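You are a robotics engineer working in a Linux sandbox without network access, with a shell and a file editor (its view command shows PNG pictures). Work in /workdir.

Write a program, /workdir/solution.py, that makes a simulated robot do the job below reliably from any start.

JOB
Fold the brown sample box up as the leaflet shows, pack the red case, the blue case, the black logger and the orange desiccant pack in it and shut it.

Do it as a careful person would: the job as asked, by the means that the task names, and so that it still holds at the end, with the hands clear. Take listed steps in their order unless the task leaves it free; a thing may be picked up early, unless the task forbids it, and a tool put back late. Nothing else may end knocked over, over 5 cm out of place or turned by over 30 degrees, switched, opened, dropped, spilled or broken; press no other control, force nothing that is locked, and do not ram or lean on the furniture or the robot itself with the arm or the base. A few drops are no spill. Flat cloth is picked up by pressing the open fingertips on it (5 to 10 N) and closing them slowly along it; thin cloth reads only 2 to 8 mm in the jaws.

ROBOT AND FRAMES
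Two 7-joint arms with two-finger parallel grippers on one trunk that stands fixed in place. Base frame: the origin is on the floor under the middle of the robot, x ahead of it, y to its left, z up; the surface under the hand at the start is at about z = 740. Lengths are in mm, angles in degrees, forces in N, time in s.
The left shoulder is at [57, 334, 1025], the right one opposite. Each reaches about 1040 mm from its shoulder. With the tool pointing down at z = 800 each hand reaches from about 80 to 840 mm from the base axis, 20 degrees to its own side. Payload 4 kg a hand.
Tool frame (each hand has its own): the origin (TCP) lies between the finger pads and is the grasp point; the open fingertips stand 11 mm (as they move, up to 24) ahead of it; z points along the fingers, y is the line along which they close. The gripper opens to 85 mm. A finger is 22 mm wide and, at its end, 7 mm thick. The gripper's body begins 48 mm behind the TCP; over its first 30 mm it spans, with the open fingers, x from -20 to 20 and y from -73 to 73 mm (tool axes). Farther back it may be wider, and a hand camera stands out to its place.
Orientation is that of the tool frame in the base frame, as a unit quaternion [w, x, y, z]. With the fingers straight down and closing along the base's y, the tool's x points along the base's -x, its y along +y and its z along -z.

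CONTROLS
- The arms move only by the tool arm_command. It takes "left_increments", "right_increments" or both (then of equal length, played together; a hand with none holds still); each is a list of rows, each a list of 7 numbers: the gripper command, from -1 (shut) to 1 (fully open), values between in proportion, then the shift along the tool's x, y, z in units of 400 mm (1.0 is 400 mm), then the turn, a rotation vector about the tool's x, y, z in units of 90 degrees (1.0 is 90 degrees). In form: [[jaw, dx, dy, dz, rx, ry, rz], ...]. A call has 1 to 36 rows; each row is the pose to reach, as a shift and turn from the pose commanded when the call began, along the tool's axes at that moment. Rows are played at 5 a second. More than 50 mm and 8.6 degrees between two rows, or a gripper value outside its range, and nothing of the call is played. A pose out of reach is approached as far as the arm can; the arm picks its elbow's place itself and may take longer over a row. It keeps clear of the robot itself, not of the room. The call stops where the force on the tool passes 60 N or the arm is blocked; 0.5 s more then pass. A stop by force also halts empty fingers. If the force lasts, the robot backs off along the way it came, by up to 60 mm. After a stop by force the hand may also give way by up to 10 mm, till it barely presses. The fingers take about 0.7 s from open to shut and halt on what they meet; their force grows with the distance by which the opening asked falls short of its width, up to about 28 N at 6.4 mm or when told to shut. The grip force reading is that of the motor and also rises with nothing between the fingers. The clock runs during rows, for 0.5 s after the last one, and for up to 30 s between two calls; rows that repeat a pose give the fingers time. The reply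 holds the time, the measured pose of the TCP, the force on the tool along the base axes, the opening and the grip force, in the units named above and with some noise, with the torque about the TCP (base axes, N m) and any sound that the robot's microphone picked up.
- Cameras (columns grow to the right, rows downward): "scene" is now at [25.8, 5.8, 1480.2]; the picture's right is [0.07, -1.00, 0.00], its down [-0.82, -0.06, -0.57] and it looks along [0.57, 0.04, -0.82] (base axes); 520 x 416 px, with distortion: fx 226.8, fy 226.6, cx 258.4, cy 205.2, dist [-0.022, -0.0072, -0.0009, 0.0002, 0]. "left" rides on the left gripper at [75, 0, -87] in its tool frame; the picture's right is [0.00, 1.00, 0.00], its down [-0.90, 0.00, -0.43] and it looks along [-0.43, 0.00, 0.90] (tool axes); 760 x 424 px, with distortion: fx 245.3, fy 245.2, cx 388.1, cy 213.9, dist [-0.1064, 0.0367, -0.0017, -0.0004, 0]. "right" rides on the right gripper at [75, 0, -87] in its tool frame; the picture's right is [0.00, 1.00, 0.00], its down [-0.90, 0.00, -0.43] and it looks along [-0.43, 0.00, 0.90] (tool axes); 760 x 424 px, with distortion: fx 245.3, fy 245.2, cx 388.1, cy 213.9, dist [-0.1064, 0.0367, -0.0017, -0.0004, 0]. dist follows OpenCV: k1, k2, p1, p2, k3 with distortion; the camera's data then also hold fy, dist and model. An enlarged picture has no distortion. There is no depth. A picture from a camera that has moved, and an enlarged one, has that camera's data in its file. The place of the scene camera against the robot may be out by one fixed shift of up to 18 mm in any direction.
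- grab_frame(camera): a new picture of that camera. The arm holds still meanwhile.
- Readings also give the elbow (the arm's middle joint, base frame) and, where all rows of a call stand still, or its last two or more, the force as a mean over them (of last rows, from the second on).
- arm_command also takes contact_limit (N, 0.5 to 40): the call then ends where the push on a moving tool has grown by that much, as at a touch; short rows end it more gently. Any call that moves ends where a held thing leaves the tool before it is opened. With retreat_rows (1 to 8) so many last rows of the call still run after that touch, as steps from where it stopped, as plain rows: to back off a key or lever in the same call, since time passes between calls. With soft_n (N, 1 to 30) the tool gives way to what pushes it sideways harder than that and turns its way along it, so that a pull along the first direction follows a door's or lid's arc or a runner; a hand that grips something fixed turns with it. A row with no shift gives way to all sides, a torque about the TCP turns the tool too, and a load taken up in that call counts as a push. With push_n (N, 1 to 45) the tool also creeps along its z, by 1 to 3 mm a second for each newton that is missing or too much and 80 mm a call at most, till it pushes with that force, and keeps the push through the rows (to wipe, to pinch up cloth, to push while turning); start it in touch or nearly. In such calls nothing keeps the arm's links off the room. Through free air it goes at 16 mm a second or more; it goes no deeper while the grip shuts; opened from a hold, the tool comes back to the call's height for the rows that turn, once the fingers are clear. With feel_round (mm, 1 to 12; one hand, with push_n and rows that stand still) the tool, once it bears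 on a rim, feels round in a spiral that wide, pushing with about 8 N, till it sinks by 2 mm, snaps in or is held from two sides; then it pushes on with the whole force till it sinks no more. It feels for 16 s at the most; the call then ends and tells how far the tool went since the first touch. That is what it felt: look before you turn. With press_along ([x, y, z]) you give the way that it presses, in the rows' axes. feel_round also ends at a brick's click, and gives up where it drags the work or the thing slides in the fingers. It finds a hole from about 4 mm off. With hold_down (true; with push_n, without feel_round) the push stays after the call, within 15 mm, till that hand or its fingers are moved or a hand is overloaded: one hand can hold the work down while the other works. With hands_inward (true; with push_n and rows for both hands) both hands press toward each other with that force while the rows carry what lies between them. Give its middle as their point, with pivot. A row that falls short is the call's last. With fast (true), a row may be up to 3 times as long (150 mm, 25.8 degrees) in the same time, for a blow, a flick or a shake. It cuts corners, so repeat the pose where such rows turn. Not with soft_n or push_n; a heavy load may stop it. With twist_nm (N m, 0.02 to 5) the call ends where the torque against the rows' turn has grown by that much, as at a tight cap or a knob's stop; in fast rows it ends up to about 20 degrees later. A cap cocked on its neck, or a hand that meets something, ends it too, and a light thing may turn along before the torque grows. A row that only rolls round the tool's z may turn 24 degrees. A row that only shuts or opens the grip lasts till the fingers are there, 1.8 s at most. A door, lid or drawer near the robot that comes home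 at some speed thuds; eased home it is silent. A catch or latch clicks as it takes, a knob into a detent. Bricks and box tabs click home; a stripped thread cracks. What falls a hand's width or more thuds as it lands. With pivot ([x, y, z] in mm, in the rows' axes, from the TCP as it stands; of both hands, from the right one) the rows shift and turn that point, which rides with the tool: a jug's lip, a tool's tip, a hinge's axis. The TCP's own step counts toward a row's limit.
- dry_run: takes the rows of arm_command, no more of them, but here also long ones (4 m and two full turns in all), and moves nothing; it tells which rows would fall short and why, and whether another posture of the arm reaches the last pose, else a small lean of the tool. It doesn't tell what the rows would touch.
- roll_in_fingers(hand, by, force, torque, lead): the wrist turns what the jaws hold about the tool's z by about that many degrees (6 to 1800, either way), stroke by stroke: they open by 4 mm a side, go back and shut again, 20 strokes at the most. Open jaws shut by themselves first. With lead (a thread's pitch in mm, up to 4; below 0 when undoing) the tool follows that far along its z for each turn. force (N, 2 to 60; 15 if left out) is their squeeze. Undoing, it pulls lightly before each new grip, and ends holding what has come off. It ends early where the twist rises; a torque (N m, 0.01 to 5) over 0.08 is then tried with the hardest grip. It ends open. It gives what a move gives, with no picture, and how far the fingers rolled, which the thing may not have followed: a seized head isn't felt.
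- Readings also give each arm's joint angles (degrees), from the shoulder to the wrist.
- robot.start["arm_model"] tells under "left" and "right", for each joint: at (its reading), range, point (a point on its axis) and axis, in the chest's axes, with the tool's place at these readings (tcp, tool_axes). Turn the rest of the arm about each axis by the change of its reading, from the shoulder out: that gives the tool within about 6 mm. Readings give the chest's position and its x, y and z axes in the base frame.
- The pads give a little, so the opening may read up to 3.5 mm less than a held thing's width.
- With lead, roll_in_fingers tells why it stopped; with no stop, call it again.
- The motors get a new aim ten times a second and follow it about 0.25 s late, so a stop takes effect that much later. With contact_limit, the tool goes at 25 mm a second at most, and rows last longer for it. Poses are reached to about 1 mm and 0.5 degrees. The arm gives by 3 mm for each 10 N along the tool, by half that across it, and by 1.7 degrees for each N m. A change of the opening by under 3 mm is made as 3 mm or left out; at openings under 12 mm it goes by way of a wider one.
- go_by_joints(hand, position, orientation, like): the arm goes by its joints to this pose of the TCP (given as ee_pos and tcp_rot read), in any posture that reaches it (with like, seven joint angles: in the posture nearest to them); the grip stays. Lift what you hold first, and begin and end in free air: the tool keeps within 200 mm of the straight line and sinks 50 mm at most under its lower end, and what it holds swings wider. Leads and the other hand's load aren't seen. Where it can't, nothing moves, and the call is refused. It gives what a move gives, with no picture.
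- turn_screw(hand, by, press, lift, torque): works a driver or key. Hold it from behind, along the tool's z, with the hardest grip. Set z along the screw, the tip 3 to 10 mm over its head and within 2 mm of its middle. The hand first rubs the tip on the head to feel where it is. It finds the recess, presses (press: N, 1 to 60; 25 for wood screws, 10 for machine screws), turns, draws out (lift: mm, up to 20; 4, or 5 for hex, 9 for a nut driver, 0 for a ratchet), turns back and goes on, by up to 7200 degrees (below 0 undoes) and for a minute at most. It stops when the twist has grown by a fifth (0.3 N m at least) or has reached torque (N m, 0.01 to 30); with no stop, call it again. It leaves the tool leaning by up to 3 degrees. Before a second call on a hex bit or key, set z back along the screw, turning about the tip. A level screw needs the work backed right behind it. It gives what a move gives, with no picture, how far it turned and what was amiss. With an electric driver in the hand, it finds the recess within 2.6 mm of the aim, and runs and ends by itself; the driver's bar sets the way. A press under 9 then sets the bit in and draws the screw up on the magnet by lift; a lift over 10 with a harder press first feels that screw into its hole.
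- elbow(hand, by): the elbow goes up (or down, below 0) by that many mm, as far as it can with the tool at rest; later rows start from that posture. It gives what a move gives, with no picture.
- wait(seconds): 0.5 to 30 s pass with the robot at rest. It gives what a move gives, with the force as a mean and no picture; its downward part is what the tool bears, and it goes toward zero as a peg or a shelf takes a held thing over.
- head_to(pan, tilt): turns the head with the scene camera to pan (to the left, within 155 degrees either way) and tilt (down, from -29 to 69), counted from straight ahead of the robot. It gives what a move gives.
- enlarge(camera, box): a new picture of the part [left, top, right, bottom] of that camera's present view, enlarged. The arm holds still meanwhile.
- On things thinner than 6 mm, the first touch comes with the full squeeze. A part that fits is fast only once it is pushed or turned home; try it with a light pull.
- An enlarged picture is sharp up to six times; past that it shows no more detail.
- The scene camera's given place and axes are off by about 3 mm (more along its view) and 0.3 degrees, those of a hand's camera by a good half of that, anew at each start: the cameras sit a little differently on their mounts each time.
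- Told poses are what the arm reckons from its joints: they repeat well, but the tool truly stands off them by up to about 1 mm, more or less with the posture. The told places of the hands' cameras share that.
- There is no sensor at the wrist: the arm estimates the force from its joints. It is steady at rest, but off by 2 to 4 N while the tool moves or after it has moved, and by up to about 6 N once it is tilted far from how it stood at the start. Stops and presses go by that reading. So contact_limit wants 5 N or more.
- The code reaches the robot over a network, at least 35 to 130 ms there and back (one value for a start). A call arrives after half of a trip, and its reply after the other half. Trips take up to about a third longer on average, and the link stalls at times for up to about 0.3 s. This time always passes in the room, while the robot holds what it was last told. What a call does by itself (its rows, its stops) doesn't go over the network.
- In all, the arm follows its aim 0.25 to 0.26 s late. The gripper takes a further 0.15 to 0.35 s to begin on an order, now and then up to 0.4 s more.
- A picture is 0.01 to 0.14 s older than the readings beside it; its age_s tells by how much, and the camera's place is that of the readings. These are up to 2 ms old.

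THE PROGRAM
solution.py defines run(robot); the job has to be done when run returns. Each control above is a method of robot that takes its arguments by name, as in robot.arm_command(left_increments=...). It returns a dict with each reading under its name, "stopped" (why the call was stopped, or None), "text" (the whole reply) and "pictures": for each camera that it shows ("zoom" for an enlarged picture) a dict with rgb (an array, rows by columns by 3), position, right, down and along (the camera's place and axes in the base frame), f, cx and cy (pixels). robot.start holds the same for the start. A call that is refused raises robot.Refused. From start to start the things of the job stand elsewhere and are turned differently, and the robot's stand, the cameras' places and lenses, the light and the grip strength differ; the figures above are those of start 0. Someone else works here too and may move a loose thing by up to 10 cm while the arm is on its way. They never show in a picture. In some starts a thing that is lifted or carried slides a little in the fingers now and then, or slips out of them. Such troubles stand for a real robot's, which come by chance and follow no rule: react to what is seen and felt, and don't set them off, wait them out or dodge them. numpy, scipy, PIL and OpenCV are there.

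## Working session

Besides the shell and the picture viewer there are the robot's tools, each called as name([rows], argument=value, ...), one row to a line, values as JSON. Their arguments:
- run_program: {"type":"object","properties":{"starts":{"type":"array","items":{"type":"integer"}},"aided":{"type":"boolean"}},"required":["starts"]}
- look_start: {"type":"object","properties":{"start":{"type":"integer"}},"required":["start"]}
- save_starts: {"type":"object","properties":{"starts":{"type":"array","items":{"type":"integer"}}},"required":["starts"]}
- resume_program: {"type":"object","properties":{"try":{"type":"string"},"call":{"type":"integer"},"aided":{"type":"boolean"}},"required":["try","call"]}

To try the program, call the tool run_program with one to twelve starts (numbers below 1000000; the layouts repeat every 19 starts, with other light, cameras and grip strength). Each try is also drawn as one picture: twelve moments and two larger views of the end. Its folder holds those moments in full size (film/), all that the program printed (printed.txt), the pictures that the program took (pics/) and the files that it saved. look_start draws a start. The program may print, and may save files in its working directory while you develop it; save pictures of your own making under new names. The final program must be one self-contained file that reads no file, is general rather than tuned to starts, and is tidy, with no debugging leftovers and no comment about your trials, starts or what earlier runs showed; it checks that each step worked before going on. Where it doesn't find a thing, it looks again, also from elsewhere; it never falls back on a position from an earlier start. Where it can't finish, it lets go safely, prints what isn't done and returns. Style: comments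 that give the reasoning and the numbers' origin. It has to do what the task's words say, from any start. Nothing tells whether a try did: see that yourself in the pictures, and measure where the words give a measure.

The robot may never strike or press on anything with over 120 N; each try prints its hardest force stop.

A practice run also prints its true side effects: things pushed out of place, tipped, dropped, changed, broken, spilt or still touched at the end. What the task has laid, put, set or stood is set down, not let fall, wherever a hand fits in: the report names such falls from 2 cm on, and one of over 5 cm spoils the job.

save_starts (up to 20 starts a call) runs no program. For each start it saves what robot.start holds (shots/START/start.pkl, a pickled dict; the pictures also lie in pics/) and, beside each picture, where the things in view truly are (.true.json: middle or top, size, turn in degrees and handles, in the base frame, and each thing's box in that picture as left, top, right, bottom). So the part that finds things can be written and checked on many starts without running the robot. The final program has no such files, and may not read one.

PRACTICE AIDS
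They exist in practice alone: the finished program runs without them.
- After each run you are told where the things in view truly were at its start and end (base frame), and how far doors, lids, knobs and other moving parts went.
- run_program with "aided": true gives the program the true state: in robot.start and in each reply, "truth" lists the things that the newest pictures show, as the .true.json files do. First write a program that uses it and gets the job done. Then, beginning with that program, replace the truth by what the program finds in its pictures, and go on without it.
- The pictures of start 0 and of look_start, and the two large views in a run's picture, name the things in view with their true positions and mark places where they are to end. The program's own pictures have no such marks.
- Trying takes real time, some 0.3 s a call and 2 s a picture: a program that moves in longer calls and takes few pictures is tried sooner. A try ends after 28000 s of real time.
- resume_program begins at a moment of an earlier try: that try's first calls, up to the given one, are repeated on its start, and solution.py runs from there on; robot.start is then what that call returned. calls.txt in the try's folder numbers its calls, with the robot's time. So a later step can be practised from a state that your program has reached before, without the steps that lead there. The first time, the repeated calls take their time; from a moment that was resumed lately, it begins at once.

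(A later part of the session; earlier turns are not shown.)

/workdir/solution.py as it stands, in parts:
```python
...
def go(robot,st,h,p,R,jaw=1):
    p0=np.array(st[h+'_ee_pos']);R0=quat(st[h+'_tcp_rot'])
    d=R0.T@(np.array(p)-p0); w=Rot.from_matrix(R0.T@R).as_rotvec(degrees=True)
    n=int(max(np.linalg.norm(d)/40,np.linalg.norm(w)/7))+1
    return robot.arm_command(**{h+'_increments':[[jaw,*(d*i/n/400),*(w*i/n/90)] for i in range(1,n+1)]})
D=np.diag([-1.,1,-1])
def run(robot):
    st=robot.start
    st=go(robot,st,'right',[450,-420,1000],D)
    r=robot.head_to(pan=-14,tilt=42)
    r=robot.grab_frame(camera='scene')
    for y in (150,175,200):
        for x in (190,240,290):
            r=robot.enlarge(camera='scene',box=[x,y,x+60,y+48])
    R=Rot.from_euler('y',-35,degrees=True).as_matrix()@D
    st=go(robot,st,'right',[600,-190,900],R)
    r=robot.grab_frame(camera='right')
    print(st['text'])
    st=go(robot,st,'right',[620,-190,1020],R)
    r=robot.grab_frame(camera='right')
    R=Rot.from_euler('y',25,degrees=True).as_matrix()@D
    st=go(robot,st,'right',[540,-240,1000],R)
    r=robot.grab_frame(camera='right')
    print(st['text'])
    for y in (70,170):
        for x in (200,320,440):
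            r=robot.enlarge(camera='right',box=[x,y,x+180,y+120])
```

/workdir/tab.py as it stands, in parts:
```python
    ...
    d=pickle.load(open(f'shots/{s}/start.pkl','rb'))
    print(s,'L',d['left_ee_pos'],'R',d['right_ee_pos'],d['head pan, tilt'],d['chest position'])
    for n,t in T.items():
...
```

View /workdir/v/a.png

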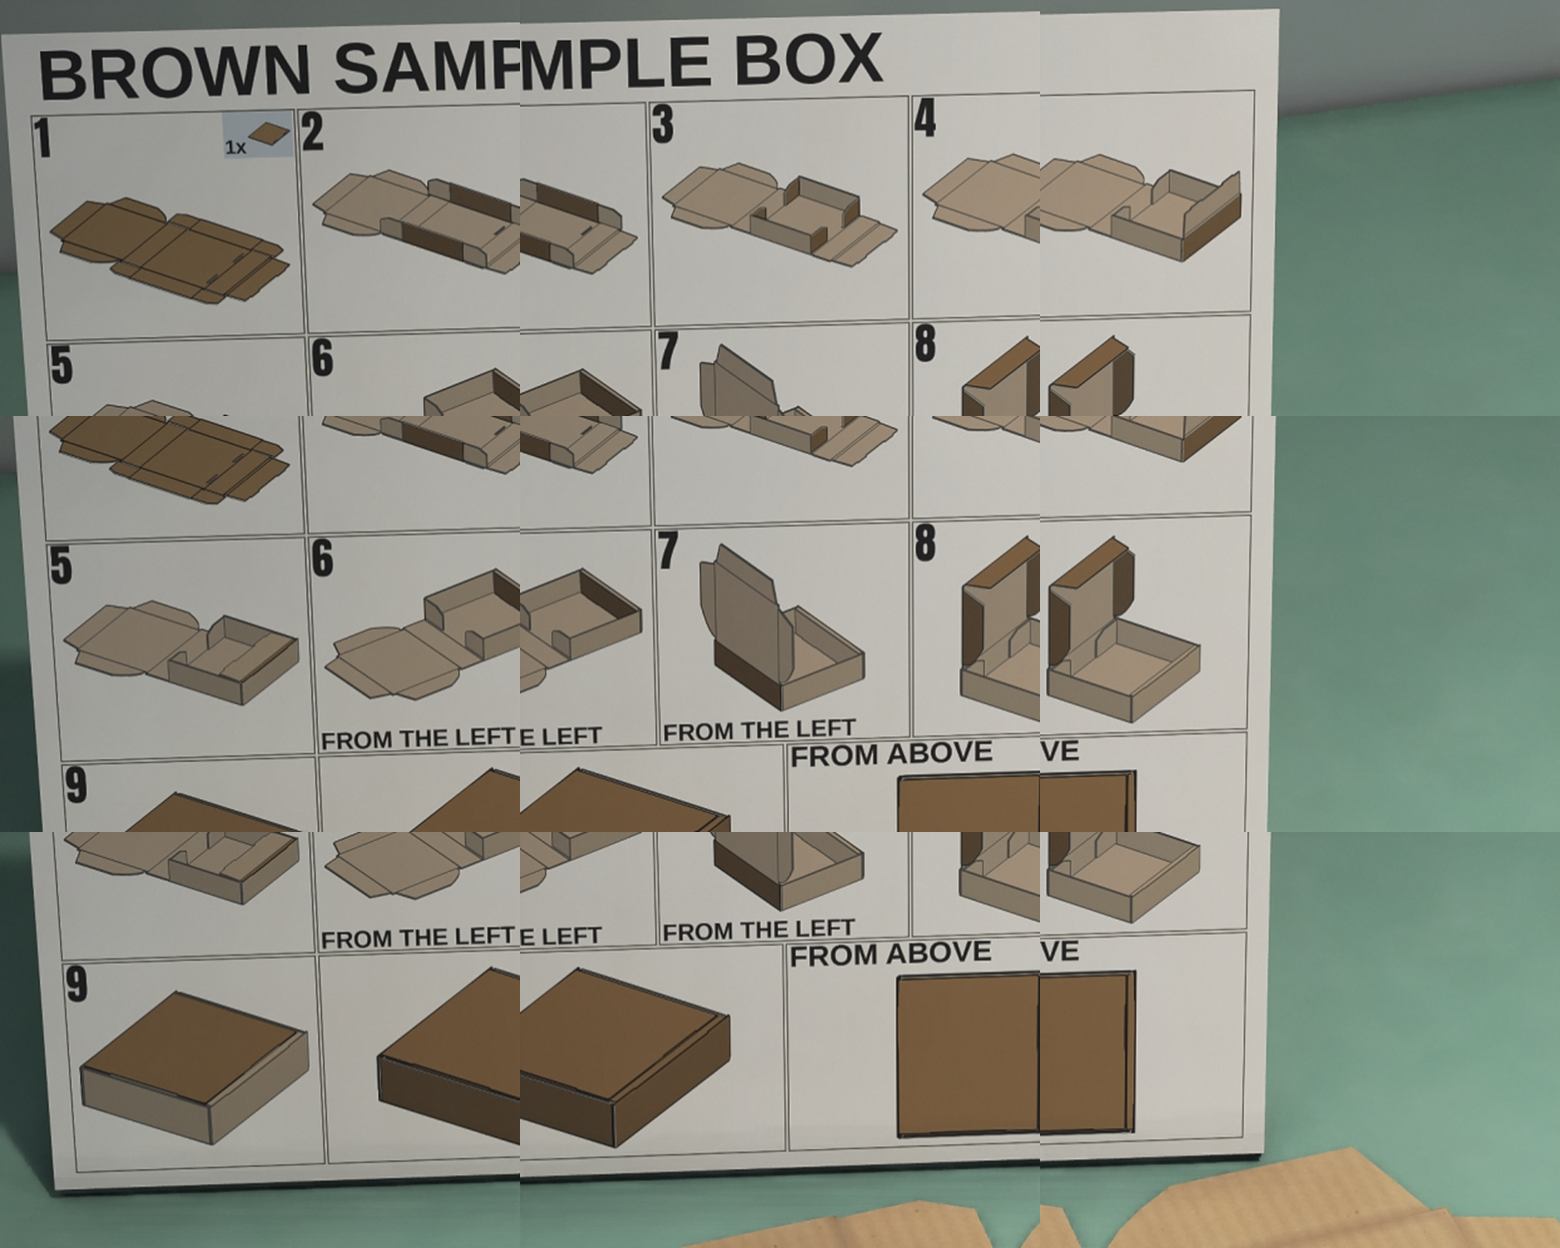

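View /workdir/v/b.png

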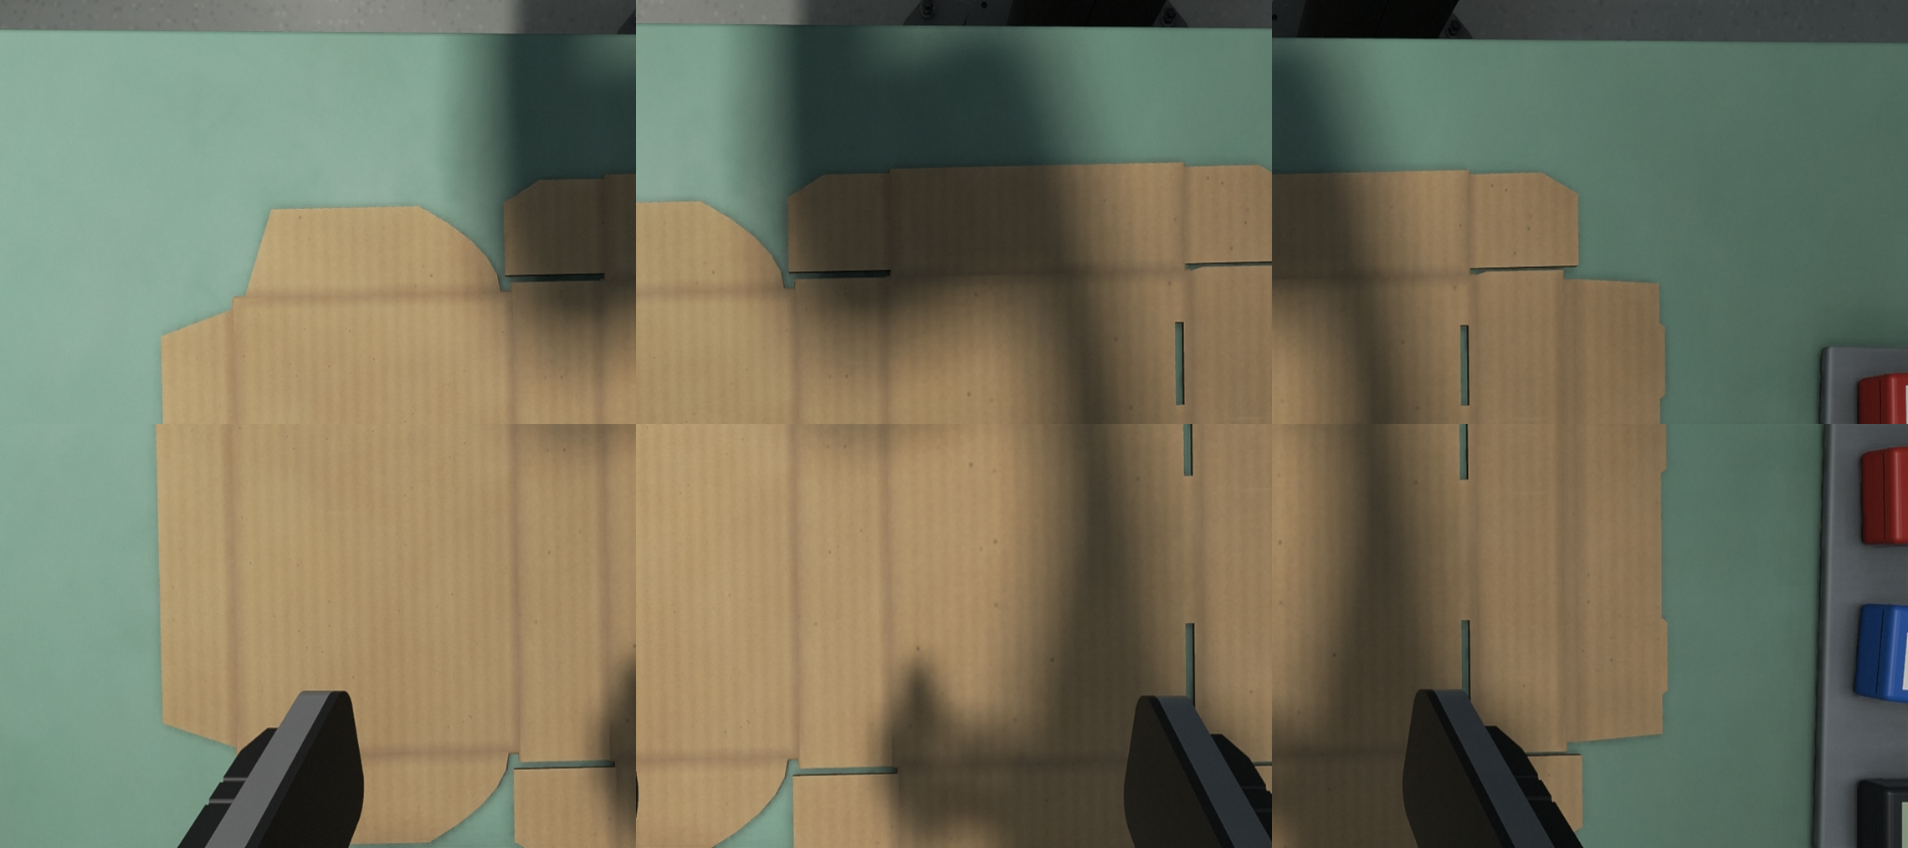

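```bash
cd /workdir; cat > rect.py <<'E'
import cv2,numpy as np,json,glob
def load(f):
    c=json.load(open(f[:-4]+'.json')); c['rgb']=cv2.imread(f)[...,::-1].copy(); return c
def proj(c,P):
    d=np.asarray(P,float)-np.array(c['position'])
    z=d@np.array(c['along']);x=d@np.array(c['right'])/z;y=d@np.array(c['down'])/z
    if c.get('dist') is not None:
        k1,k2,p1,p2,k3=c['dist'];r=x*x+y*y;g=1+k1*r+k2*r*r+k3*r**3
        x,y=x*g+2*p1*x*y+p2*(r+2*x*x),y*g+p1*(r+2*y*y)+2*p2*x*y
    return np.stack([c['f']*x+c['cx'],c.get('fy',c['f'])*y+c['cy']],-1)
E
python3 - <<'E'
from rect import *
f=sorted(glob.glob('runs/003_start1/pics/*zoom.png'))[9:]
s=3.5
a=np.radians(1.2)
u=np.array([np.cos(a),np.sin(a),0]);v=np.array([-np.sin(a),np.cos(a),0])
V,U=np.meshgrid(np.arange(-350,200,1/s),np.arange(-150,150,1/s))
P=np.array([503.6,-157.6,743])+U[...,None]*u+V[...,None]*v
out=np.zeros(U.shape+(3,),np.uint8);best=np.full(U.shape,1e9)
for x in f:
    c=load(x);p=proj(c,P).astype(np.float32)
    w=cv2.remap(c['rgb'],p[...,0],p[...,1],cv2.INTER_CUBIC)
    d=np.maximum(abs(p[...,0]-380)/380,abs(p[...,1]-211)/211)
    m=(d<best)&(d<1);out[m]=w[m];best[m]=d[m]
out=out[...,::-1].copy()
cv2.imwrite('v/flat.png',out)
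for y in range(-350,200,10):
    cv2.line(out,(int((y+350)*s),0),(int((y+350)*s),10 if y%50 else 1050),(255,255,255),1)
    if y%50==0: cv2.putText(out,str(y),(int((y+350)*s)+2,24),0,.5,(0,0,255),1)
for x in range(-150,150,10):
    cv2.line(out,(0,int((x+150)*s)),(10 if x%50 else 2000,int((x+150)*s)),(255,255,255),1)
    if x%50==0: cv2.putText(out,str(x),(12,int((x+150)*s)-2),0,.5,(0,0,255),1)
cv2.imwrite('v/a.png',out)
im=cv2.imread('v/flat.png').astype(float)
m=((im[...,2]-im[...,1])>3).astype(np.uint8)
m=cv2.morphologyEx(m,cv2.MORPH_OPEN,np.ones((3,3)))
cs,_=cv2.findContours(m,cv2.RETR_LIST,cv2.CHAIN_APPROX_NONE)
for c in cs:
    if len(c)>100:
        q=cv2.approxPolyDP(c,2,True)[:,0]/s+[-350,-150]
        print([(round(float(b),1),round(float(a),1)) for a,b in q])
E
python3 - <<'E'
import json,numpy as np
acc={}
for s in range(19):
    T={}
    for c in ['scene','right','left']:
        for t in json.load(open(f'/workdir/shots/{s}/pics/000_{c}.true.json'))['things']: T[t['name']]=t
    b=T['brown sample box'];a=np.radians(b['yaw']+180);R=np.array([[np.cos(a),-np.sin(a),0],[np.sin(a),np.cos(a),0],[0,0,1]])
    for n,t in T.items():
        if 'moves' in t:
            acc.setdefault(n,[]).append(np.r_[(np.array(t['pivot'])-b['centre'])@R,(np.array(t['centre'])-b['centre'])@R,np.array(t['axis'])@R,t['shut_open']])
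np.set_printoptions(suppress=True,precision=1,linewidth=200)
for n,v in acc.items(): print(n[17:].ljust(18),len(v),np.mean(v,0))
E
```

```text
[(93.7, 108.3), (96.9, 109.4), (100.9, 112.9), (104.6, 114.0), (106.6, 116.9), (111.7, 120.6), (114.6, 121.1), (116.6, 124.0), (128.3, 132.3), (128.9, 134.0), (126.9, 137.7), (94.0, 138.0)]
[(-70.0, 72.9), (-70.0, 75.4), (-68.3, 76.3), (-34.3, 76.3), (-33.4, 75.4), (-34.0, 72.0), (-66.6, 71.7)]
[(-87.4, 182.0), (-90.3, 130.3), (-91.1, 129.4), (-94.3, 129.4), (-94.9, 128.3), (-94.9, 87.1), (-93.1, 81.4), (-93.7, 78.0), (-95.4, 77.7), (-96.3, 79.4), (-96.3, 127.4), (-97.1, 137.4), (-129.1, 137.4), (-139.4, 117.1), (-139.1, 78.0), (-140.9, 77.1), (-141.1, 70.6), (-140.0, -2.0), (-139.1, -4.6), (-140.0, -6.0), (-140.0, -9.1), (-138.6, -10.0), (-140.0, -12.0), (-139.4, -77.1), (-137.4, -77.4), (-139.1, -78.0), (-139.4, -79.7), (-136.9, -82.0), (-137.7, -85.7), (-137.1, -116.0), (-127.4, -134.9), (-96.0, -134.9), (-95.1, -133.4), (-96.0, -107.7), (-95.7, -84.6), (-96.6, -81.7), (-94.9, -79.7), (-92.0, -80.9), (-91.7, -83.1), (-90.9, -83.4), (-91.4, -87.1), (-90.6, -87.4), (-91.7, -88.9), (-91.7, -131.4), (-88.9, -131.7), (-87.7, -133.1), (-88.0, -136.9), (-88.9, -137.7), (-95.1, -139.1), (-101.7, -143.1), (-111.4, -153.1), (-119.1, -165.1), (-127.1, -181.4), (-126.6, -261.4), (-88.0, -276.9), (-87.4, -282.9), (-85.7, -284.0), (-82.6, -284.0), (-81.4, -285.1), (-69.7, -322.9), (69.7, -322.6), (72.6, -315.4), (81.4, -284.6), (82.6, -283.4), (85.1, -283.4), (85.7, -282.3), (82.6, -279.4), (73.7, -266.0), (73.7, -260.6), (59.4, -249.7), (57.7, -247.4), (58.3, -224.9), (60.0, -223.1), (64.0, -221.4), (67.1, -222.0), (67.7, -220.9), (76.6, -220.0), (83.7, -218.0), (85.1, -218.6), (85.4, -217.7), (96.3, -216.0), (109.7, -216.9), (113.7, -218.0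), (125.1, -223.7), (126.6, -222.6), (126.3, -180.0), (118.0, -164.0), (110.6, -152.6), (101.7, -143.1), (94.3, -138.3), (87.7, -136.9), (87.1, -131.7), (90.9, -130.9), (90.6, -82.3), (91.1, -80.3), (92.6, -79.4), (94.0, -80.0), (94.3, -134.0), (126.3, -134.3), (130.0, -128.9), (130.9, -68.9), (126.9, -68.3), (127.4, -32.9), (133.7, -32.9), (134.9, 47.1), (132.6, 47.1), (131.7, 46.0), (124.3, 43.7), (124.0, 42.9), (120.6, 41.4), (108.6, 39.1), (100.3, 39.4), (94.6, 41.1), (91.1, 40.9), (86.0, 42.9), (68.9, 45.4), (64.0, 47.1), (62.0, 49.7), (62.3, 72.0), (32.0, 72.0), (30.6, 72.9), (30.6, 75.4), (31.4, 76.6), (67.4, 76.9), (79.1, 84.6), (79.7, 90.6), (92.0, 106.6), (92.0, 128.0), (91.4, 130.0), (88.3, 130.0), (87.4, 130.9), (84.0, 182.9), (66.6, 182.9), (64.3, 185.7), (34.0, 185.7), (30.9, 182.6), (-34.3, 182.3), (-36.9, 185.1), (-59.7, 185.4), (-67.4, 185.1), (-70.0, 182.3)]
back wall          17 [   0.   -81.6    0.     0.  -105.8    0.    -1.    -0.     0.    90.     0. ]
right back ear     10 [-116.2  -78.4    0.  -115.6 -105.4    0.    -1.    -0.     0.    90.     0. ]
right side         13 [ -91.7    0.     0.  -115.8   -0.3    0.    -0.     1.     0.    90.     0. ]
left back ear      17 [ 116.3  -78.1    0.   115.6 -105.2    0.    -1.    -0.     0.    90.     0. ]
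left side          18 [ 91.4   0.2   0.  115.6  -0.    0.    0.   -1.    0.   90.    0. ]
lid                8 [  -0.2 -129.9    0.    -0.3 -206.5    0.    -1.    -0.     0.    90.     0. ]
front wall         16 [ -0.1  81.5   0.   -0.  105.7   0.    1.   -0.    0.   90.    0. ]
right lid wing     3 [ -87.9 -206.     0.  -106.6 -209.1    0.     0.     1.     0.    90.     0. ]
wall top           11 [ -0.5 129.5   0.   -0.3 133.1   0.    1.    0.    0.   90.    0. ]
left front ear     11 [116.1  78.5   0.  115.3 107.9   0.    1.    0.    0.   90.    0. ]
inner wall         6 [ -0.2 136.5   0.   -0.2 160.1   0.    1.    0.    0.   90.    0. ]
right front ear    4 [-117.    78.     0.  -116.3  107.1    0.     1.     0.     0.    90.     0. ]
left lid wing      5 [  86.8 -206.5    0.   105.  -209.5    0.    -0.    -1.     0.    90.     0. ]
lid flap           1 [   0.5 -282.1    0.    -0.1 -301.8    0.    -1.    -0.     0.    90.     0. ]
```

View /workdir/v/a.png

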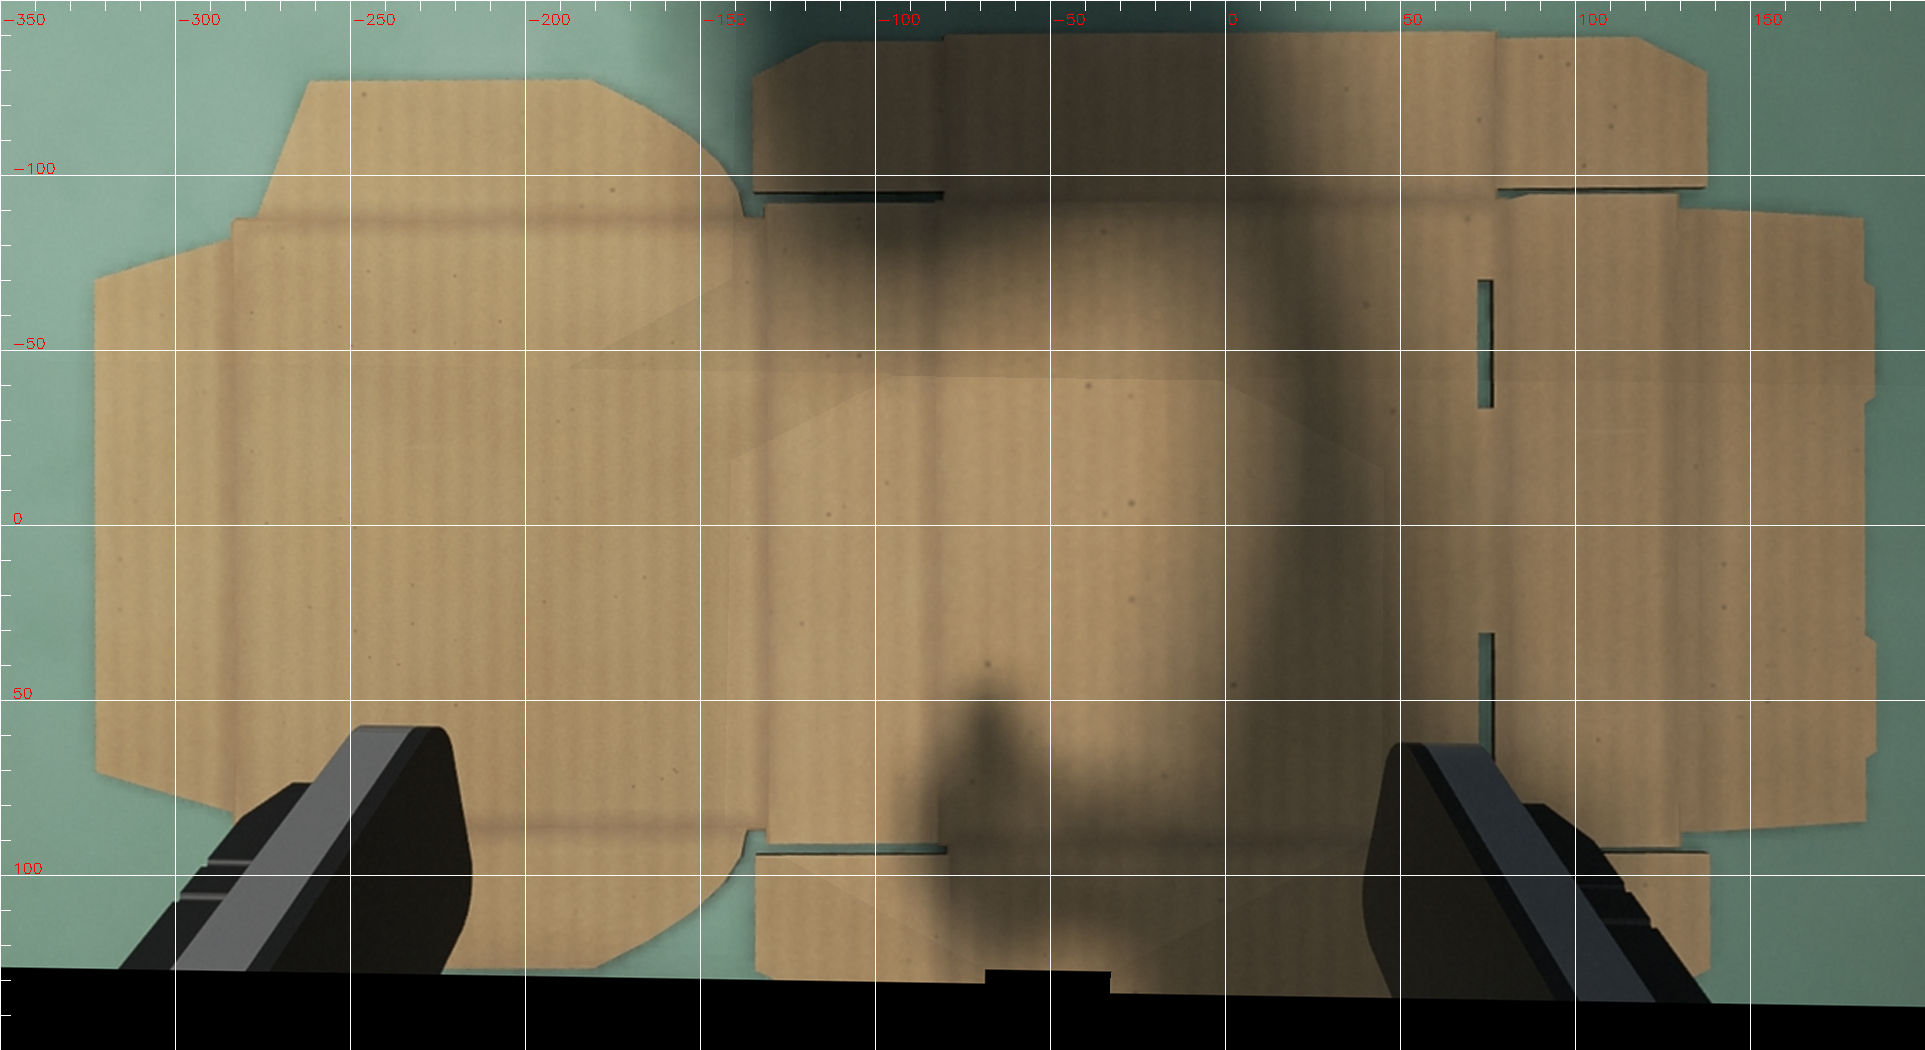

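```bash
cd /workdir; cat > lib.py <<'E'
import numpy as np, cv2
from scipy.spatial.transform import Rotation as Rot
np.set_printoptions(suppress=True,precision=1,linewidth=200)
def quat(q): return Rot.from_quat([q[1],q[2],q[3],q[0]]).as_matrix()
def rot(axis,deg):
    a=np.array({'x':(1,0,0),'y':(0,1,0),'z':(0,0,1)}[axis] if isinstance(axis,str) else axis,float)
    return Rot.from_rotvec(a/np.linalg.norm(a)*deg,degrees=True).as_matrix()
DOWN=np.diag([-1.,1,-1])
def T(p=(0,0,0),R=np.eye(3)):
    M=np.eye(4);M[:3,:3]=R;M[:3,3]=p;return M
inv=np.linalg.inv
def lean(lu,lv,spin=0):
    """wrist leans toward (lu,lv) by that many degrees"""
    a=np.hypot(lu,lv)
    R=rot((-lv,lu,0),a) if a>1e-9 else np.eye(3)
    return R@rot('z',spin)@DOWN
class Rig:
    def __init__(s,robot):
        s.r=robot;s.st=robot.start;s.truth={};s.note(robot.start)
        s.cmd={h:s.meas(h) for h in('left','right')}
        s.jaw={h:(1. if s.st[h+'_opening']>80 else -1.) for h in s.cmd}
        s.B=np.eye(4);s.n=0
    def note(s,r):
        if 'left_ee_pos' in r: s.st=r
        s.fresh=[]
        for t in r.get('truth') or []:
            k=t['name'].replace('brown sample box','').strip() or 'box'
            s.truth[k]=t;s.fresh.append(k)
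        return r
    def call(s,name,**k):
        s.n+=1
        return s.note(getattr(s.r,name)(**k))
    def meas(s,h): return T(s.st[h+'_ee_pos'],quat(s.st[h+'_tcp_rot']))
    def F(s,h): return np.array(s.st[h+'_wrist_force'])@s.B[:3,:3]
    def truebox(s):
        b=s.truth['box'];s.B=T([b['centre'][0],b['centre'][1],740],rot('z',b['yaw']+180))
    def tip(s,p,R,off=(0,0,24)):
        return s.B@T(p,R)@T(-np.array(off,float))
    def tipnow(s,h,off=(0,0,24)): return (inv(s.B)@s.meas(h)@T(off))[:3,3]
    def move(s,left=None,right=None,jaw={},mm=40,deg=7,**k):
        paths={h:([p] if isinstance(p,np.ndarray) else list(p)) for h,p in(('left',left),('right',right)) if p is not None}
        s.jaw.update(jaw)
        n=max(map(len,paths.values()));rows={h:[] for h in paths};last={h:s.cmd[h] for h in paths}
        for i in range(n):
            seg={}
            for h,p in paths.items():
                b=p[min(i,len(p)-1)];a=last[h]
                seg[h]=(a,b[:3,3]-a[:3,3],Rot.from_matrix(a[:3,:3].T@b[:3,:3]).as_rotvec(degrees=True));last[h]=b
            m=max(1,int(np.ceil(max(max(np.linalg.norm(d)/mm,np.linalg.norm(w)/deg) for a,d,w in seg.values())-1e-6)))
            for h,(a,d,w) in seg.items():
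                rows[h]+=[T(a[:3,3]+d*j/m,a[:3,:3]@Rot.from_rotvec(w*j/m,degrees=True).as_matrix()) for j in range(1,m+1)]
        N=len(next(iter(rows.values())));i=0
        while i<N:
            j=min(N,i+36)
            for h in rows:
                for q in range(i,j):
                    if Rot.from_matrix(s.cmd[h][:3,:3].T@rows[h][q][:3,:3]).magnitude()>2.9: j=min(j,q);break
            a={}
            for h in rows:
                D=[inv(s.cmd[h])@M for M in rows[h][i:j]]
                a[h+'_increments']=[[s.jaw[h],*(d[:3,3]/400).tolist(),*(Rot.from_matrix(d[:3,:3]).as_rotvec(degrees=True)/90).tolist()] for d in D]
            r=s.call('arm_command',**a,**k)
            extra=[l for l in r['text'].split('\n') if not l.startswith(('left_','right_','clock','chest','head pan','left joints','right joints'))]
            if extra: print('   !',s.n,extra)
            if r['stopped']:
                for h in rows: s.cmd[h]=s.meas(h)
                return r
            for h in rows: s.cmd[h]=rows[h][j-1]
            i=j
        return r
    def show(s,tag,parts=None):
        o=f'{s.n} {tag}:'
        for h in s.cmd:
            e=s.B[:3,:3].T@(s.meas(h)[:3,3]-s.cmd[h][:3,3])
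            o+=f' {h[0].upper()}{s.tipnow(h)} e{e} F{s.F(h)}'
        ab=lambda k:''.join(w[0] for w in k.split()) if ' ' in k else k
        o+=' | '+' '.join(f"{ab(k)}={s.truth[k]['now']:.0f}" for k in sorted(s.fresh) if 'now' in s.truth[k] and (parts is None or ab(k) in parts))
        if 'box' in s.fresh:
            b=s.truth['box'];o+=f" box{b['centre']}{b['yaw']} t{b['tilt']}"
        print(o)
    def pic(s,c='scene'): return s.call('grab_frame',camera=c)['pictures'][c]
    def zoom(s,p=(0,0,20),half=200,c='scene'):
        cam=s.campic.get(c) if hasattr(s,'campic') else None
        if cam is None or c!='scene':
            cam=s.pic(c);s.campic={c:cam}
        d=(s.B@np.r_[p,1])[:3]-cam['position'];z=d@cam['along']
        x=cam['cx']+cam['f']*(d@cam['right'])/z;y=cam['cy']+cam['f']*(d@cam['down'])/z;w=half*cam['f']/z
        H,W=cam['rgb'].shape[:2]
        return s.call('enlarge',camera=c,box=[int(max(0,x-w)),int(max(0,y-w*H/W)),int(min(W,x+w)),int(min(H,y+w*H/W))])['pictures']['zoom']
E
cat > exp.py <<'E'
def run(robot):
    g=Rig(robot);g.truebox()
    g.call('head_to',pan=-18,tilt=58)
    RL=lean(10,25);RR=lean(0,0)
    g.move(left=g.tip((30,50,150),RL),right=g.tip((-160,-20,150),RR),jaw={'left':-1,'right':-1});g.show('above')
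    g.move(left=g.tip((30,50,20),RL),right=g.tip((-160,-20,15),RR));g.show('low')
    for z in (3,2,1,0,-1,-2,0):
        g.move(right=g.tip((-160,-20,z),RR),mm=5);g.show(f'z{z}',[])
    for z in (8,6,4,2,0):
        g.move(left=g.tip((30,50,z),RL),mm=5);g.show(f'z{z}',[])
    g.zoom()
    for u in (-154,-152,-151,-150,-149):
        g.move(right=g.tip((u,-20,0.5),RR),mm=5);g.show(f'u{u}',['rs'])
    for a in (5,10,20,30,45,60):
        c,s=np.cos(np.radians(a)),np.sin(np.radians(a))
        g.move(right=g.tip((-91.5-11-46.5*c,-20,0.5+46.5*s*0.9),RR),mm=3);g.show(f'a{a}',['rs'])
    g.zoom()
    g.move(right=g.tip((-170,-20,30),RR),mm=10);g.show('back',['rs'])
    g.zoom();g.show('back')
E
cat lib.py exp.py > solution.py
cat > sheet.py <<'E'
import sys,glob,cv2,numpy as np,os
runs=sorted(glob.glob('runs/*'))
r=runs[-1]
a=sys.argv[1:]
if a and a[0].startswith('r'): r=glob.glob(f'runs/{int(a[0][1:]):03d}_*')[0];a=a[1:]
f=[x for x in sorted(glob.glob(r+'/pics/*.png')) if not os.path.basename(x).startswith('000')]
if a and a[0].isalpha(): f=[x for x in f if a[0] in os.path.basename(x)];a=a[1:]
if a: f=f[int(a[0]):int(a[1]) if len(a)>1 else None]
ims=[]
for x in f:
    im=cv2.imread(x);s=min(520/im.shape[1],416/im.shape[0]) if len(f)>4 else min(760/im.shape[1],608/im.shape[0])
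    im=cv2.resize(im,None,fx=s,fy=s,interpolation=cv2.INTER_AREA if s<1 else cv2.INTER_CUBIC);cv2.putText(im,os.path.basename(x)[:-4],(4,16),0,.55,(0,255,255),2);ims.append(im)
H=max(i.shape[0] for i in ims);W=max(i.shape[1] for i in ims);n=3 if len(f)>4 else min(2,len(f))
out=np.zeros((H*((len(ims)+n-1)//n),W*n,3),np.uint8)
for k,i in enumerate(ims): out[k//n*H:k//n*H+i.shape[0],k%n*W:k%n*W+i.shape[1]]=i
cv2.imwrite('v/a.png',out);print(r,len(f))
E
```

```text
(no output)
```

run_program(starts=[1], aided=true)

```text
start 1: the program ran to its end; ended at 29 s after 31 calls; force stops 0; side effects: box is still touched; picture: runs/004_start1/film.png
truly, at the start (base frame, mm): brown sample box middle [504.0, -158.0, 741.0], turned -179.0 degrees; red case middle [476.0, 166.0, 755.0], turned -88.0 degrees; brown sample box inside top [504.0, -159.0, 743.0], turned -179.0 degrees; blue case middle [548.0, 165.0, 755.0], turned -95.0 degrees; black logger middle [620.0, 164.0, 754.0], turned -89.0 degrees; orange desiccant pack middle [692.0, 163.0, 755.0], turned -93.0 degrees; brown sample box front wall middle [501.0, -52.0, 741.0], turned to -0.0 degrees (shut 90.0, open 0.0); brown sample box wall top middle [500.0, -25.0, 741.0], turned to -0.0 degrees (shut 90.0, open 0.0); brown sample box left side middle [619.0, -155.0, 741.0], turned to 0.0 degrees (shut 90.0, open 0.0); brown sample box left front ear middle [616.0, -47.0, 741.0], turned to -0.0 degrees (shut 90.0, open 0.0); brown sample box inner wall middle [500.0, 2.0, 741.0], turned to -0.0 degrees (shut 90.0, open 0.0); brown sample box right side middle [388.0, -161.0, 741.0], turned to 0.0 degrees (shut 90.0, open 0.0); brown sample box right front ear middle [385.0, -53.0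, 741.0], turned to -0.0 degrees (shut 90.0, open 0.0); brown sample box back wall middle [506.0, -263.0, 741.0], turned to -0.0 degrees (shut 90.0, open 0.0); leaflet middle [776.0, -190.0, 873.0], turned -101.0 degrees; brown sample box left back ear middle [622.0, -260.0, 741.0], turned to 0.0 degrees (shut 90.0, open 0.0)
truly, at the end (base frame, mm): brown sample box middle [504.0, -158.0, 741.0], turned -178.0 degrees; red case middle [476.0, 166.0, 755.0], turned -88.0 degrees; brown sample box inside top [504.0, -160.0, 743.0], turned -178.0 degrees; blue case middle [548.0, 165.0, 755.0], turned -95.0 degrees; black logger middle [620.0, 164.0, 754.0], turned -89.0 degrees; orange desiccant pack middle [692.0, 163.0, 755.0], turned -93.0 degrees; brown sample box front wall middle [502.0, -53.0, 741.0], turned to 0.0 degrees (shut 90.0, open 0.0); brown sample box right side middle [389.0, -161.0, 742.0], turned to 0.7 degrees (shut 90.0, open 0.0); brown sample box wall top middle [501.0, -25.0, 742.0], turned to -0.0 degrees (shut 90.0, open 0.0); brown sample box left front ear middle [617.0, -48.0, 741.0], turned to 0.0 degrees (shut 90.0, open 0.0); brown sample box left side middle [620.0, -155.0, 741.0], turned to 0.0 degrees (shut 90.0, open 0.0); brown sample box inner wall middle [500.0, 2.0, 742.0], turned to -0.0 degrees (shut 90.0, open 0.0); brown sample box right back ear middle [392.0, -267.0, 742.0], turned to 0.0 degrees (shut 90.0, open 0.0); brown sample box right front ear middle [386.0, -54.0, 742.0], turned to 0.0 degrees (shut 90.0, open 0.0); brown sample box back wall middle [507.0, -264.0, 741.0], turned to 0.0 degrees (shut 90.0, open 0.0); brown sample box left back ear middle [623.0, -260.0, 741.0], turned to 0.0 degrees (shut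 90.0, open 0.0)
truly, parts that move: brown sample box front wall turns from 90 (shut) to 0 (open) degrees: -0 at the start, -0 to -0 on the way, 0 at the end; brown sample box wall top turns from 90 (shut) to 0 (open) degrees: -0 at the start, -0 to -0 on the way, -0 at the end; brown sample box left side turns from 90 (shut) to 0 (open) degrees: 0 at the start, 0 to 0 on the way, 0 at the end; brown sample box left front ear turns from 90 (shut) to 0 (open) degrees: -0 at the start, -0 to -0 on the way, 0 at the end; brown sample box inner wall turns from 90 (shut) to 0 (open) degrees: -0 at the start, -0 to -0 on the way, -0 at the end; brown sample box right side turns from 90 (shut) to 0 (open) degrees: 0 at the start, 0 to 0.8 on the way, 0.7 at the end; brown sample box right front ear turns from 90 (shut) to 0 (open) degrees: -0 at the start, -0 to -0 on the way, 0 at the end; brown sample box back wall turns from 90 (shut) to 0 (open) degrees: -0 at the start, -0 to -0 on the way, 0 at the end
 L[30.4 49.6  5.3] e[ 0.3 -0.4  3.3] F[-1.5  0.   7.2] R[-159.5  -20.4    0.1] e[ 0.5 -0.3  0.1] F[-1.4 -0.5 -1.3] |  box[504.0, -158.0, 741.0]-179.0 t0
15 z0: L[30.5 49.5  5.1] e[ 0.4 -0.5  5.1] F[-2.   0.6  8.9] R[-159.5  -20.4    0.1] e[ 0.5 -0.3  0.1] F[-1.2 -0.6 -1.2] |  box[504.0, -158.0, 741.0]-179.0 t0
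18 u-154: L[30.6 49.4  5.1] e[ 0.5 -0.6  5.1] F[-2.   0.6  9.1] R[-153.6  -20.1    0.4] e[ 0.4 -0.  -0.1] F[-0.2 -0.2 -1.2] | rs=0 box[504.0, -158.0, 741.0]-179.0 t0
19 u-152: L[30.6 49.4  5.1] e[ 0.5 -0.6  5.1] F[-1.9  0.6  9. ] R[-151.9  -20.7    0.4] e[ 0.1 -0.7 -0.1] F[-0.8  0.6 -0.8] | rs=0 box[504.0, -158.0, 741.0]-179.0 t0
20 u-151: L[30.6 49.4  5.1] e[ 0.5 -0.6  5.1] F[-1.9  0.7  8.9] R[-150.7  -20.     0.6] e[0.3 0.  0.1] F[-0.9  1.4  1.7] | rs=0 box[504.0, -158.0, 741.0]-179.0 t0
21 u-150: L[30.6 49.4  5.1] e[ 0.5 -0.6  5.1] F[-1.8  0.3  8.8] R[-149.9  -20.1    0.4] e[ 0.1 -0.1 -0.1] F[-1.   1.8  0.9] | rs=0 box[504.0, -158.0, 741.0]-179.0 t0
22 u-149: L[30.7 49.3  5.1] e[ 0.6 -0.7  5.1] F[-1.7  0.4  8.8] R[-149.5  -20.6    0.4] e[-0.5 -0.6 -0.1] F[-1.1  1.1  0.6] | rs=0 box[504.0, -158.0, 741.0]-179.0 t0
23 a5: L[30.9 49.1  4.9] e[ 0.8 -0.8  4.9] F[-1.1 -0.1  8.5] R[-148.8  -20.1    4.4] e[ 0.  -0.1  0.3] F[-2.9  0.5  0. ] | rs=1 box[504.0, -158.0, 741.0]-178.0 t0
24 a10: L[30.9 49.   4.9] e[ 0.8 -0.9  4.9] F[-1.2  0.   8.6] R[-148.1  -20.5    7.1] e[ 0.2 -0.4 -0.7] F[-1.4  0.2  0.4] | rs=1 box[504.0, -158.0, 741.0]-178.0 t0
25 a20: L[30.9 49.   4.9] e[ 0.8 -0.9  4.9] F[-1.1  0.   8.5] R[-145.7  -20.    14.7] e[ 0.5  0.  -0.1] F[-0.  -0.4  0.9] | rs=1 box[504.0, -158.0, 741.0]-178.0 t0
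26 a30: L[30.9 49.   4.9] e[ 0.8 -0.9  4.9] F[-1.2 -0.1  8.7] R[-143.   -19.9   21.1] e[-0.2  0.2 -0.3] F[-2.   1.4  0.1] | rs=1 box[504.0, -158.0, 741.0]-178.0 t0
27 a45: L[30.9 49.   4.9] e[ 0.8 -0.9  4.9] F[-1.  -0.4  8.3] R[-135.3  -19.9   30.4] e[0.1 0.2 0.3] F[-0.4  0.2 -0.3] | rs=1 box[504.0, -158.0, 741.0]-178.0 t0
28 a60: L[30.9 49.   4.9] e[ 0.8 -0.9  4.9] F[-1.2 -0.2  8.6] R[-125.7  -20.2   36.9] e[ 0.1 -0.1  0.2] F[-1.1 -0.9 -1.4] | rs=1 box[504.0, -158.0, 741.0]-178.0 t0
30 back: L[30.9 49.   4.9] e[ 0.8 -0.9  4.9] F[-1.  -0.2  8.6] R[-169.9  -20.2   30. ] e[ 0.  -0.1  0. ] F[ 0.2  0.6 -0.6] | rs=1 box[504.0, -158.0, 741.0]-178.0 t0
31 back: L[30.9 49.   4.9] e[ 0.8 -0.9  4.9] F[-1.  -0.2  8.6] R[-169.9  -20.2   30. ] e[ 0.  -0.1  0. ] F[ 0.2  0.6 -0.6] | bw=0 fw=0 iw=-0 lbe=0 lfe=0 ls=0 rbe=0 rfe=0 rs=1 wt=-0 box[504.0, -158.0, 741.0]-178.0 t0
```

```bash
cd /workdir; cat $(ls -d runs/* | tail -1)/printed.txt | head -16; python3 sheet.py zoom
```

```text
2 above: L[ 30.5  49.9 149.8] e[ 0.5 -0.2 -0.2] F[0.1 2.1 0.3] R[-160.4  -20.1  149.6] e[-0.4 -0.2 -0.4] F[-0.6  0.1  0.5] | bw=-0 fw=-0 iw=-0 lbe=0 lfe=-0 ls=0 rbe=0 rfe=-0 rs=0 wt=-0 box[504.0, -158.0, 741.0]-179.0 t0
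3 low: L[30.7 49.9 20.2] e[ 0.6 -0.1  0.2] F[-2.1 -0.3 -0.4] R[-160.3  -20.    14.9] e[-0.3  0.1 -0.1] F[-0.6 -0.1  0.4] | bw=-0 fw=-0 iw=-0 lbe=0 lfe=-0 ls=0 rbe=0 rfe=-0 rs=0 wt=-0 box[504.0, -158.0, 741.0]-179.0 t0
4 z3: L[30.2 49.9 19.7] e[ 0.1 -0.1 -0.3] F[-2.  -0.6  0.1] R[-159.8  -20.2    3.2] e[ 0.2 -0.1  0.2] F[-1.1  0.5 -0.8] |  box[504.0, -158.0, 741.0]-179.0 t0
5 z2: L[30.  50.  19.5] e[-0.1  0.  -0.5] F[-2.1 -0.6  0.1] R[-159.7  -20.4    2.2] e[ 0.3 -0.3  0.2] F[ 0.1  0.2 -0.9] |  box[504.0, -158.0, 741.0]-179.0 t0
6 z1: L[30.  50.  19.5] e[-0.1  0.  -0.5] F[-1.9 -0.6  0.1] R[-159.8  -20.6    1. ] e[ 0.2 -0.5  0. ] F[0.  0.3 1.3] |  box[504.0, -158.0, 741.0]-179.0 t0
7 z0: L[30.  50.  19.5] e[-0.1  0.  -0.5] F[-2.  -0.6  0.1] R[-159.8  -20.5    0.1] e[ 0.2 -0.4  0.1] F[-1.3  0.   0.7] |  box[504.0, -158.0, 741.0]-179.0 t0
8 z-1: L[30.  50.  19.5] e[-0.1  0.  -0.5] F[-2.  -0.7  0.2] R[-159.4  -20.4    0. ] e[ 0.6 -0.3  1. ] F[-1.1 -0.4  1.3] |  box[504.0, -158.0, 741.0]-179.0 t0
9 z-2: L[30.  50.  19.5] e[-0.1  0.  -0.5] F[-2.  -0.6  0.2] R[-159.4  -20.4    0. ] e[ 0.6 -0.3  2. ] F[-1.9 -0.9  4.6] |  box[504.0, -158.0, 741.0]-179.0 t0
10 z0: L[30.  50.  19.5] e[-0.1  0.  -0.5] F[-2.  -0.6  0.2] R[-159.6  -20.4    0. ] e[ 0.4 -0.3  0. ] F[-1.4 -0.5 -0.8] |  box[504.0, -158.0, 741.0]-179.0 t0
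11 z8: L[29.7 49.9  7.1] e[-0.4 -0.1 -0.9] F[-0.  -1.2  1.6] R[-159.3  -20.4    0. ] e[ 0.7 -0.3  0. ] F[-1.2 -0.6 -1.1] |  box[504.0, -158.0, 741.0]-179.0 t0
12 z6: L[30.2 49.7  6.2] e[ 0.1 -0.3  0.2] F[-0.4 -0.9  2.3] R[-159.4  -20.4    0. ] e[ 0.6 -0.3  0. ] F[-1.1 -0.6 -1.2] |  box[504.0, -158.0, 741.0]-179.0 t0
13 z4: L[30.3 49.6  5.7] e[ 0.2 -0.4  1.7] F[-0.5 -0.9  4.2] R[-159.4  -20.4    0. ] e[ 0.6 -0.3  0. ] F[-1.2 -0.5 -1.1] |  box[504.0, -158.0, 741.0]-179.0 t0
14 z2: L[30.4 49.6  5.3] e[ 0.3 -0.4  3.3] F[-1.5  0.   7.2] R[-159.5  -20.4    0.1] e[ 0.5 -0.3  0.1] F[-1.4 -0.5 -1.3] |  box[504.0, -158.0, 741.0]-179.0 t0
15 z0: L[30.5 49.5  5.1] e[ 0.4 -0.5  5.1] F[-2.   0.6  8.9] R[-159.5  -20.4    0.1] e[ 0.5 -0.3  0.1] F[-1.2 -0.6 -1.2] |  box[504.0, -158.0, 741.0]-179.0 t0
18 u-154: L[30.6 49.4  5.1] e[ 0.5 -0.6  5.1] F[-2.   0.6  9.1] R[-153.6  -20.1    0.4] e[ 0.4 -0.  -0.1] F[-0.2 -0.2 -1.2] | rs=0 box[504.0, -158.0, 741.0]-179.0 t0
19 u-152: L[30.6 49.4  5.1] e[ 0.5 -0.6  5.1] F[-1.9  0.6  9. ] R[-151.9  -20.7    0.4] e[ 0.1 -0.7 -0.1] F[-0.8  0.6 -0.8] | rs=0 box[504.0, -158.0, 741.0]-179.0 t0
runs/004_start1 3
```

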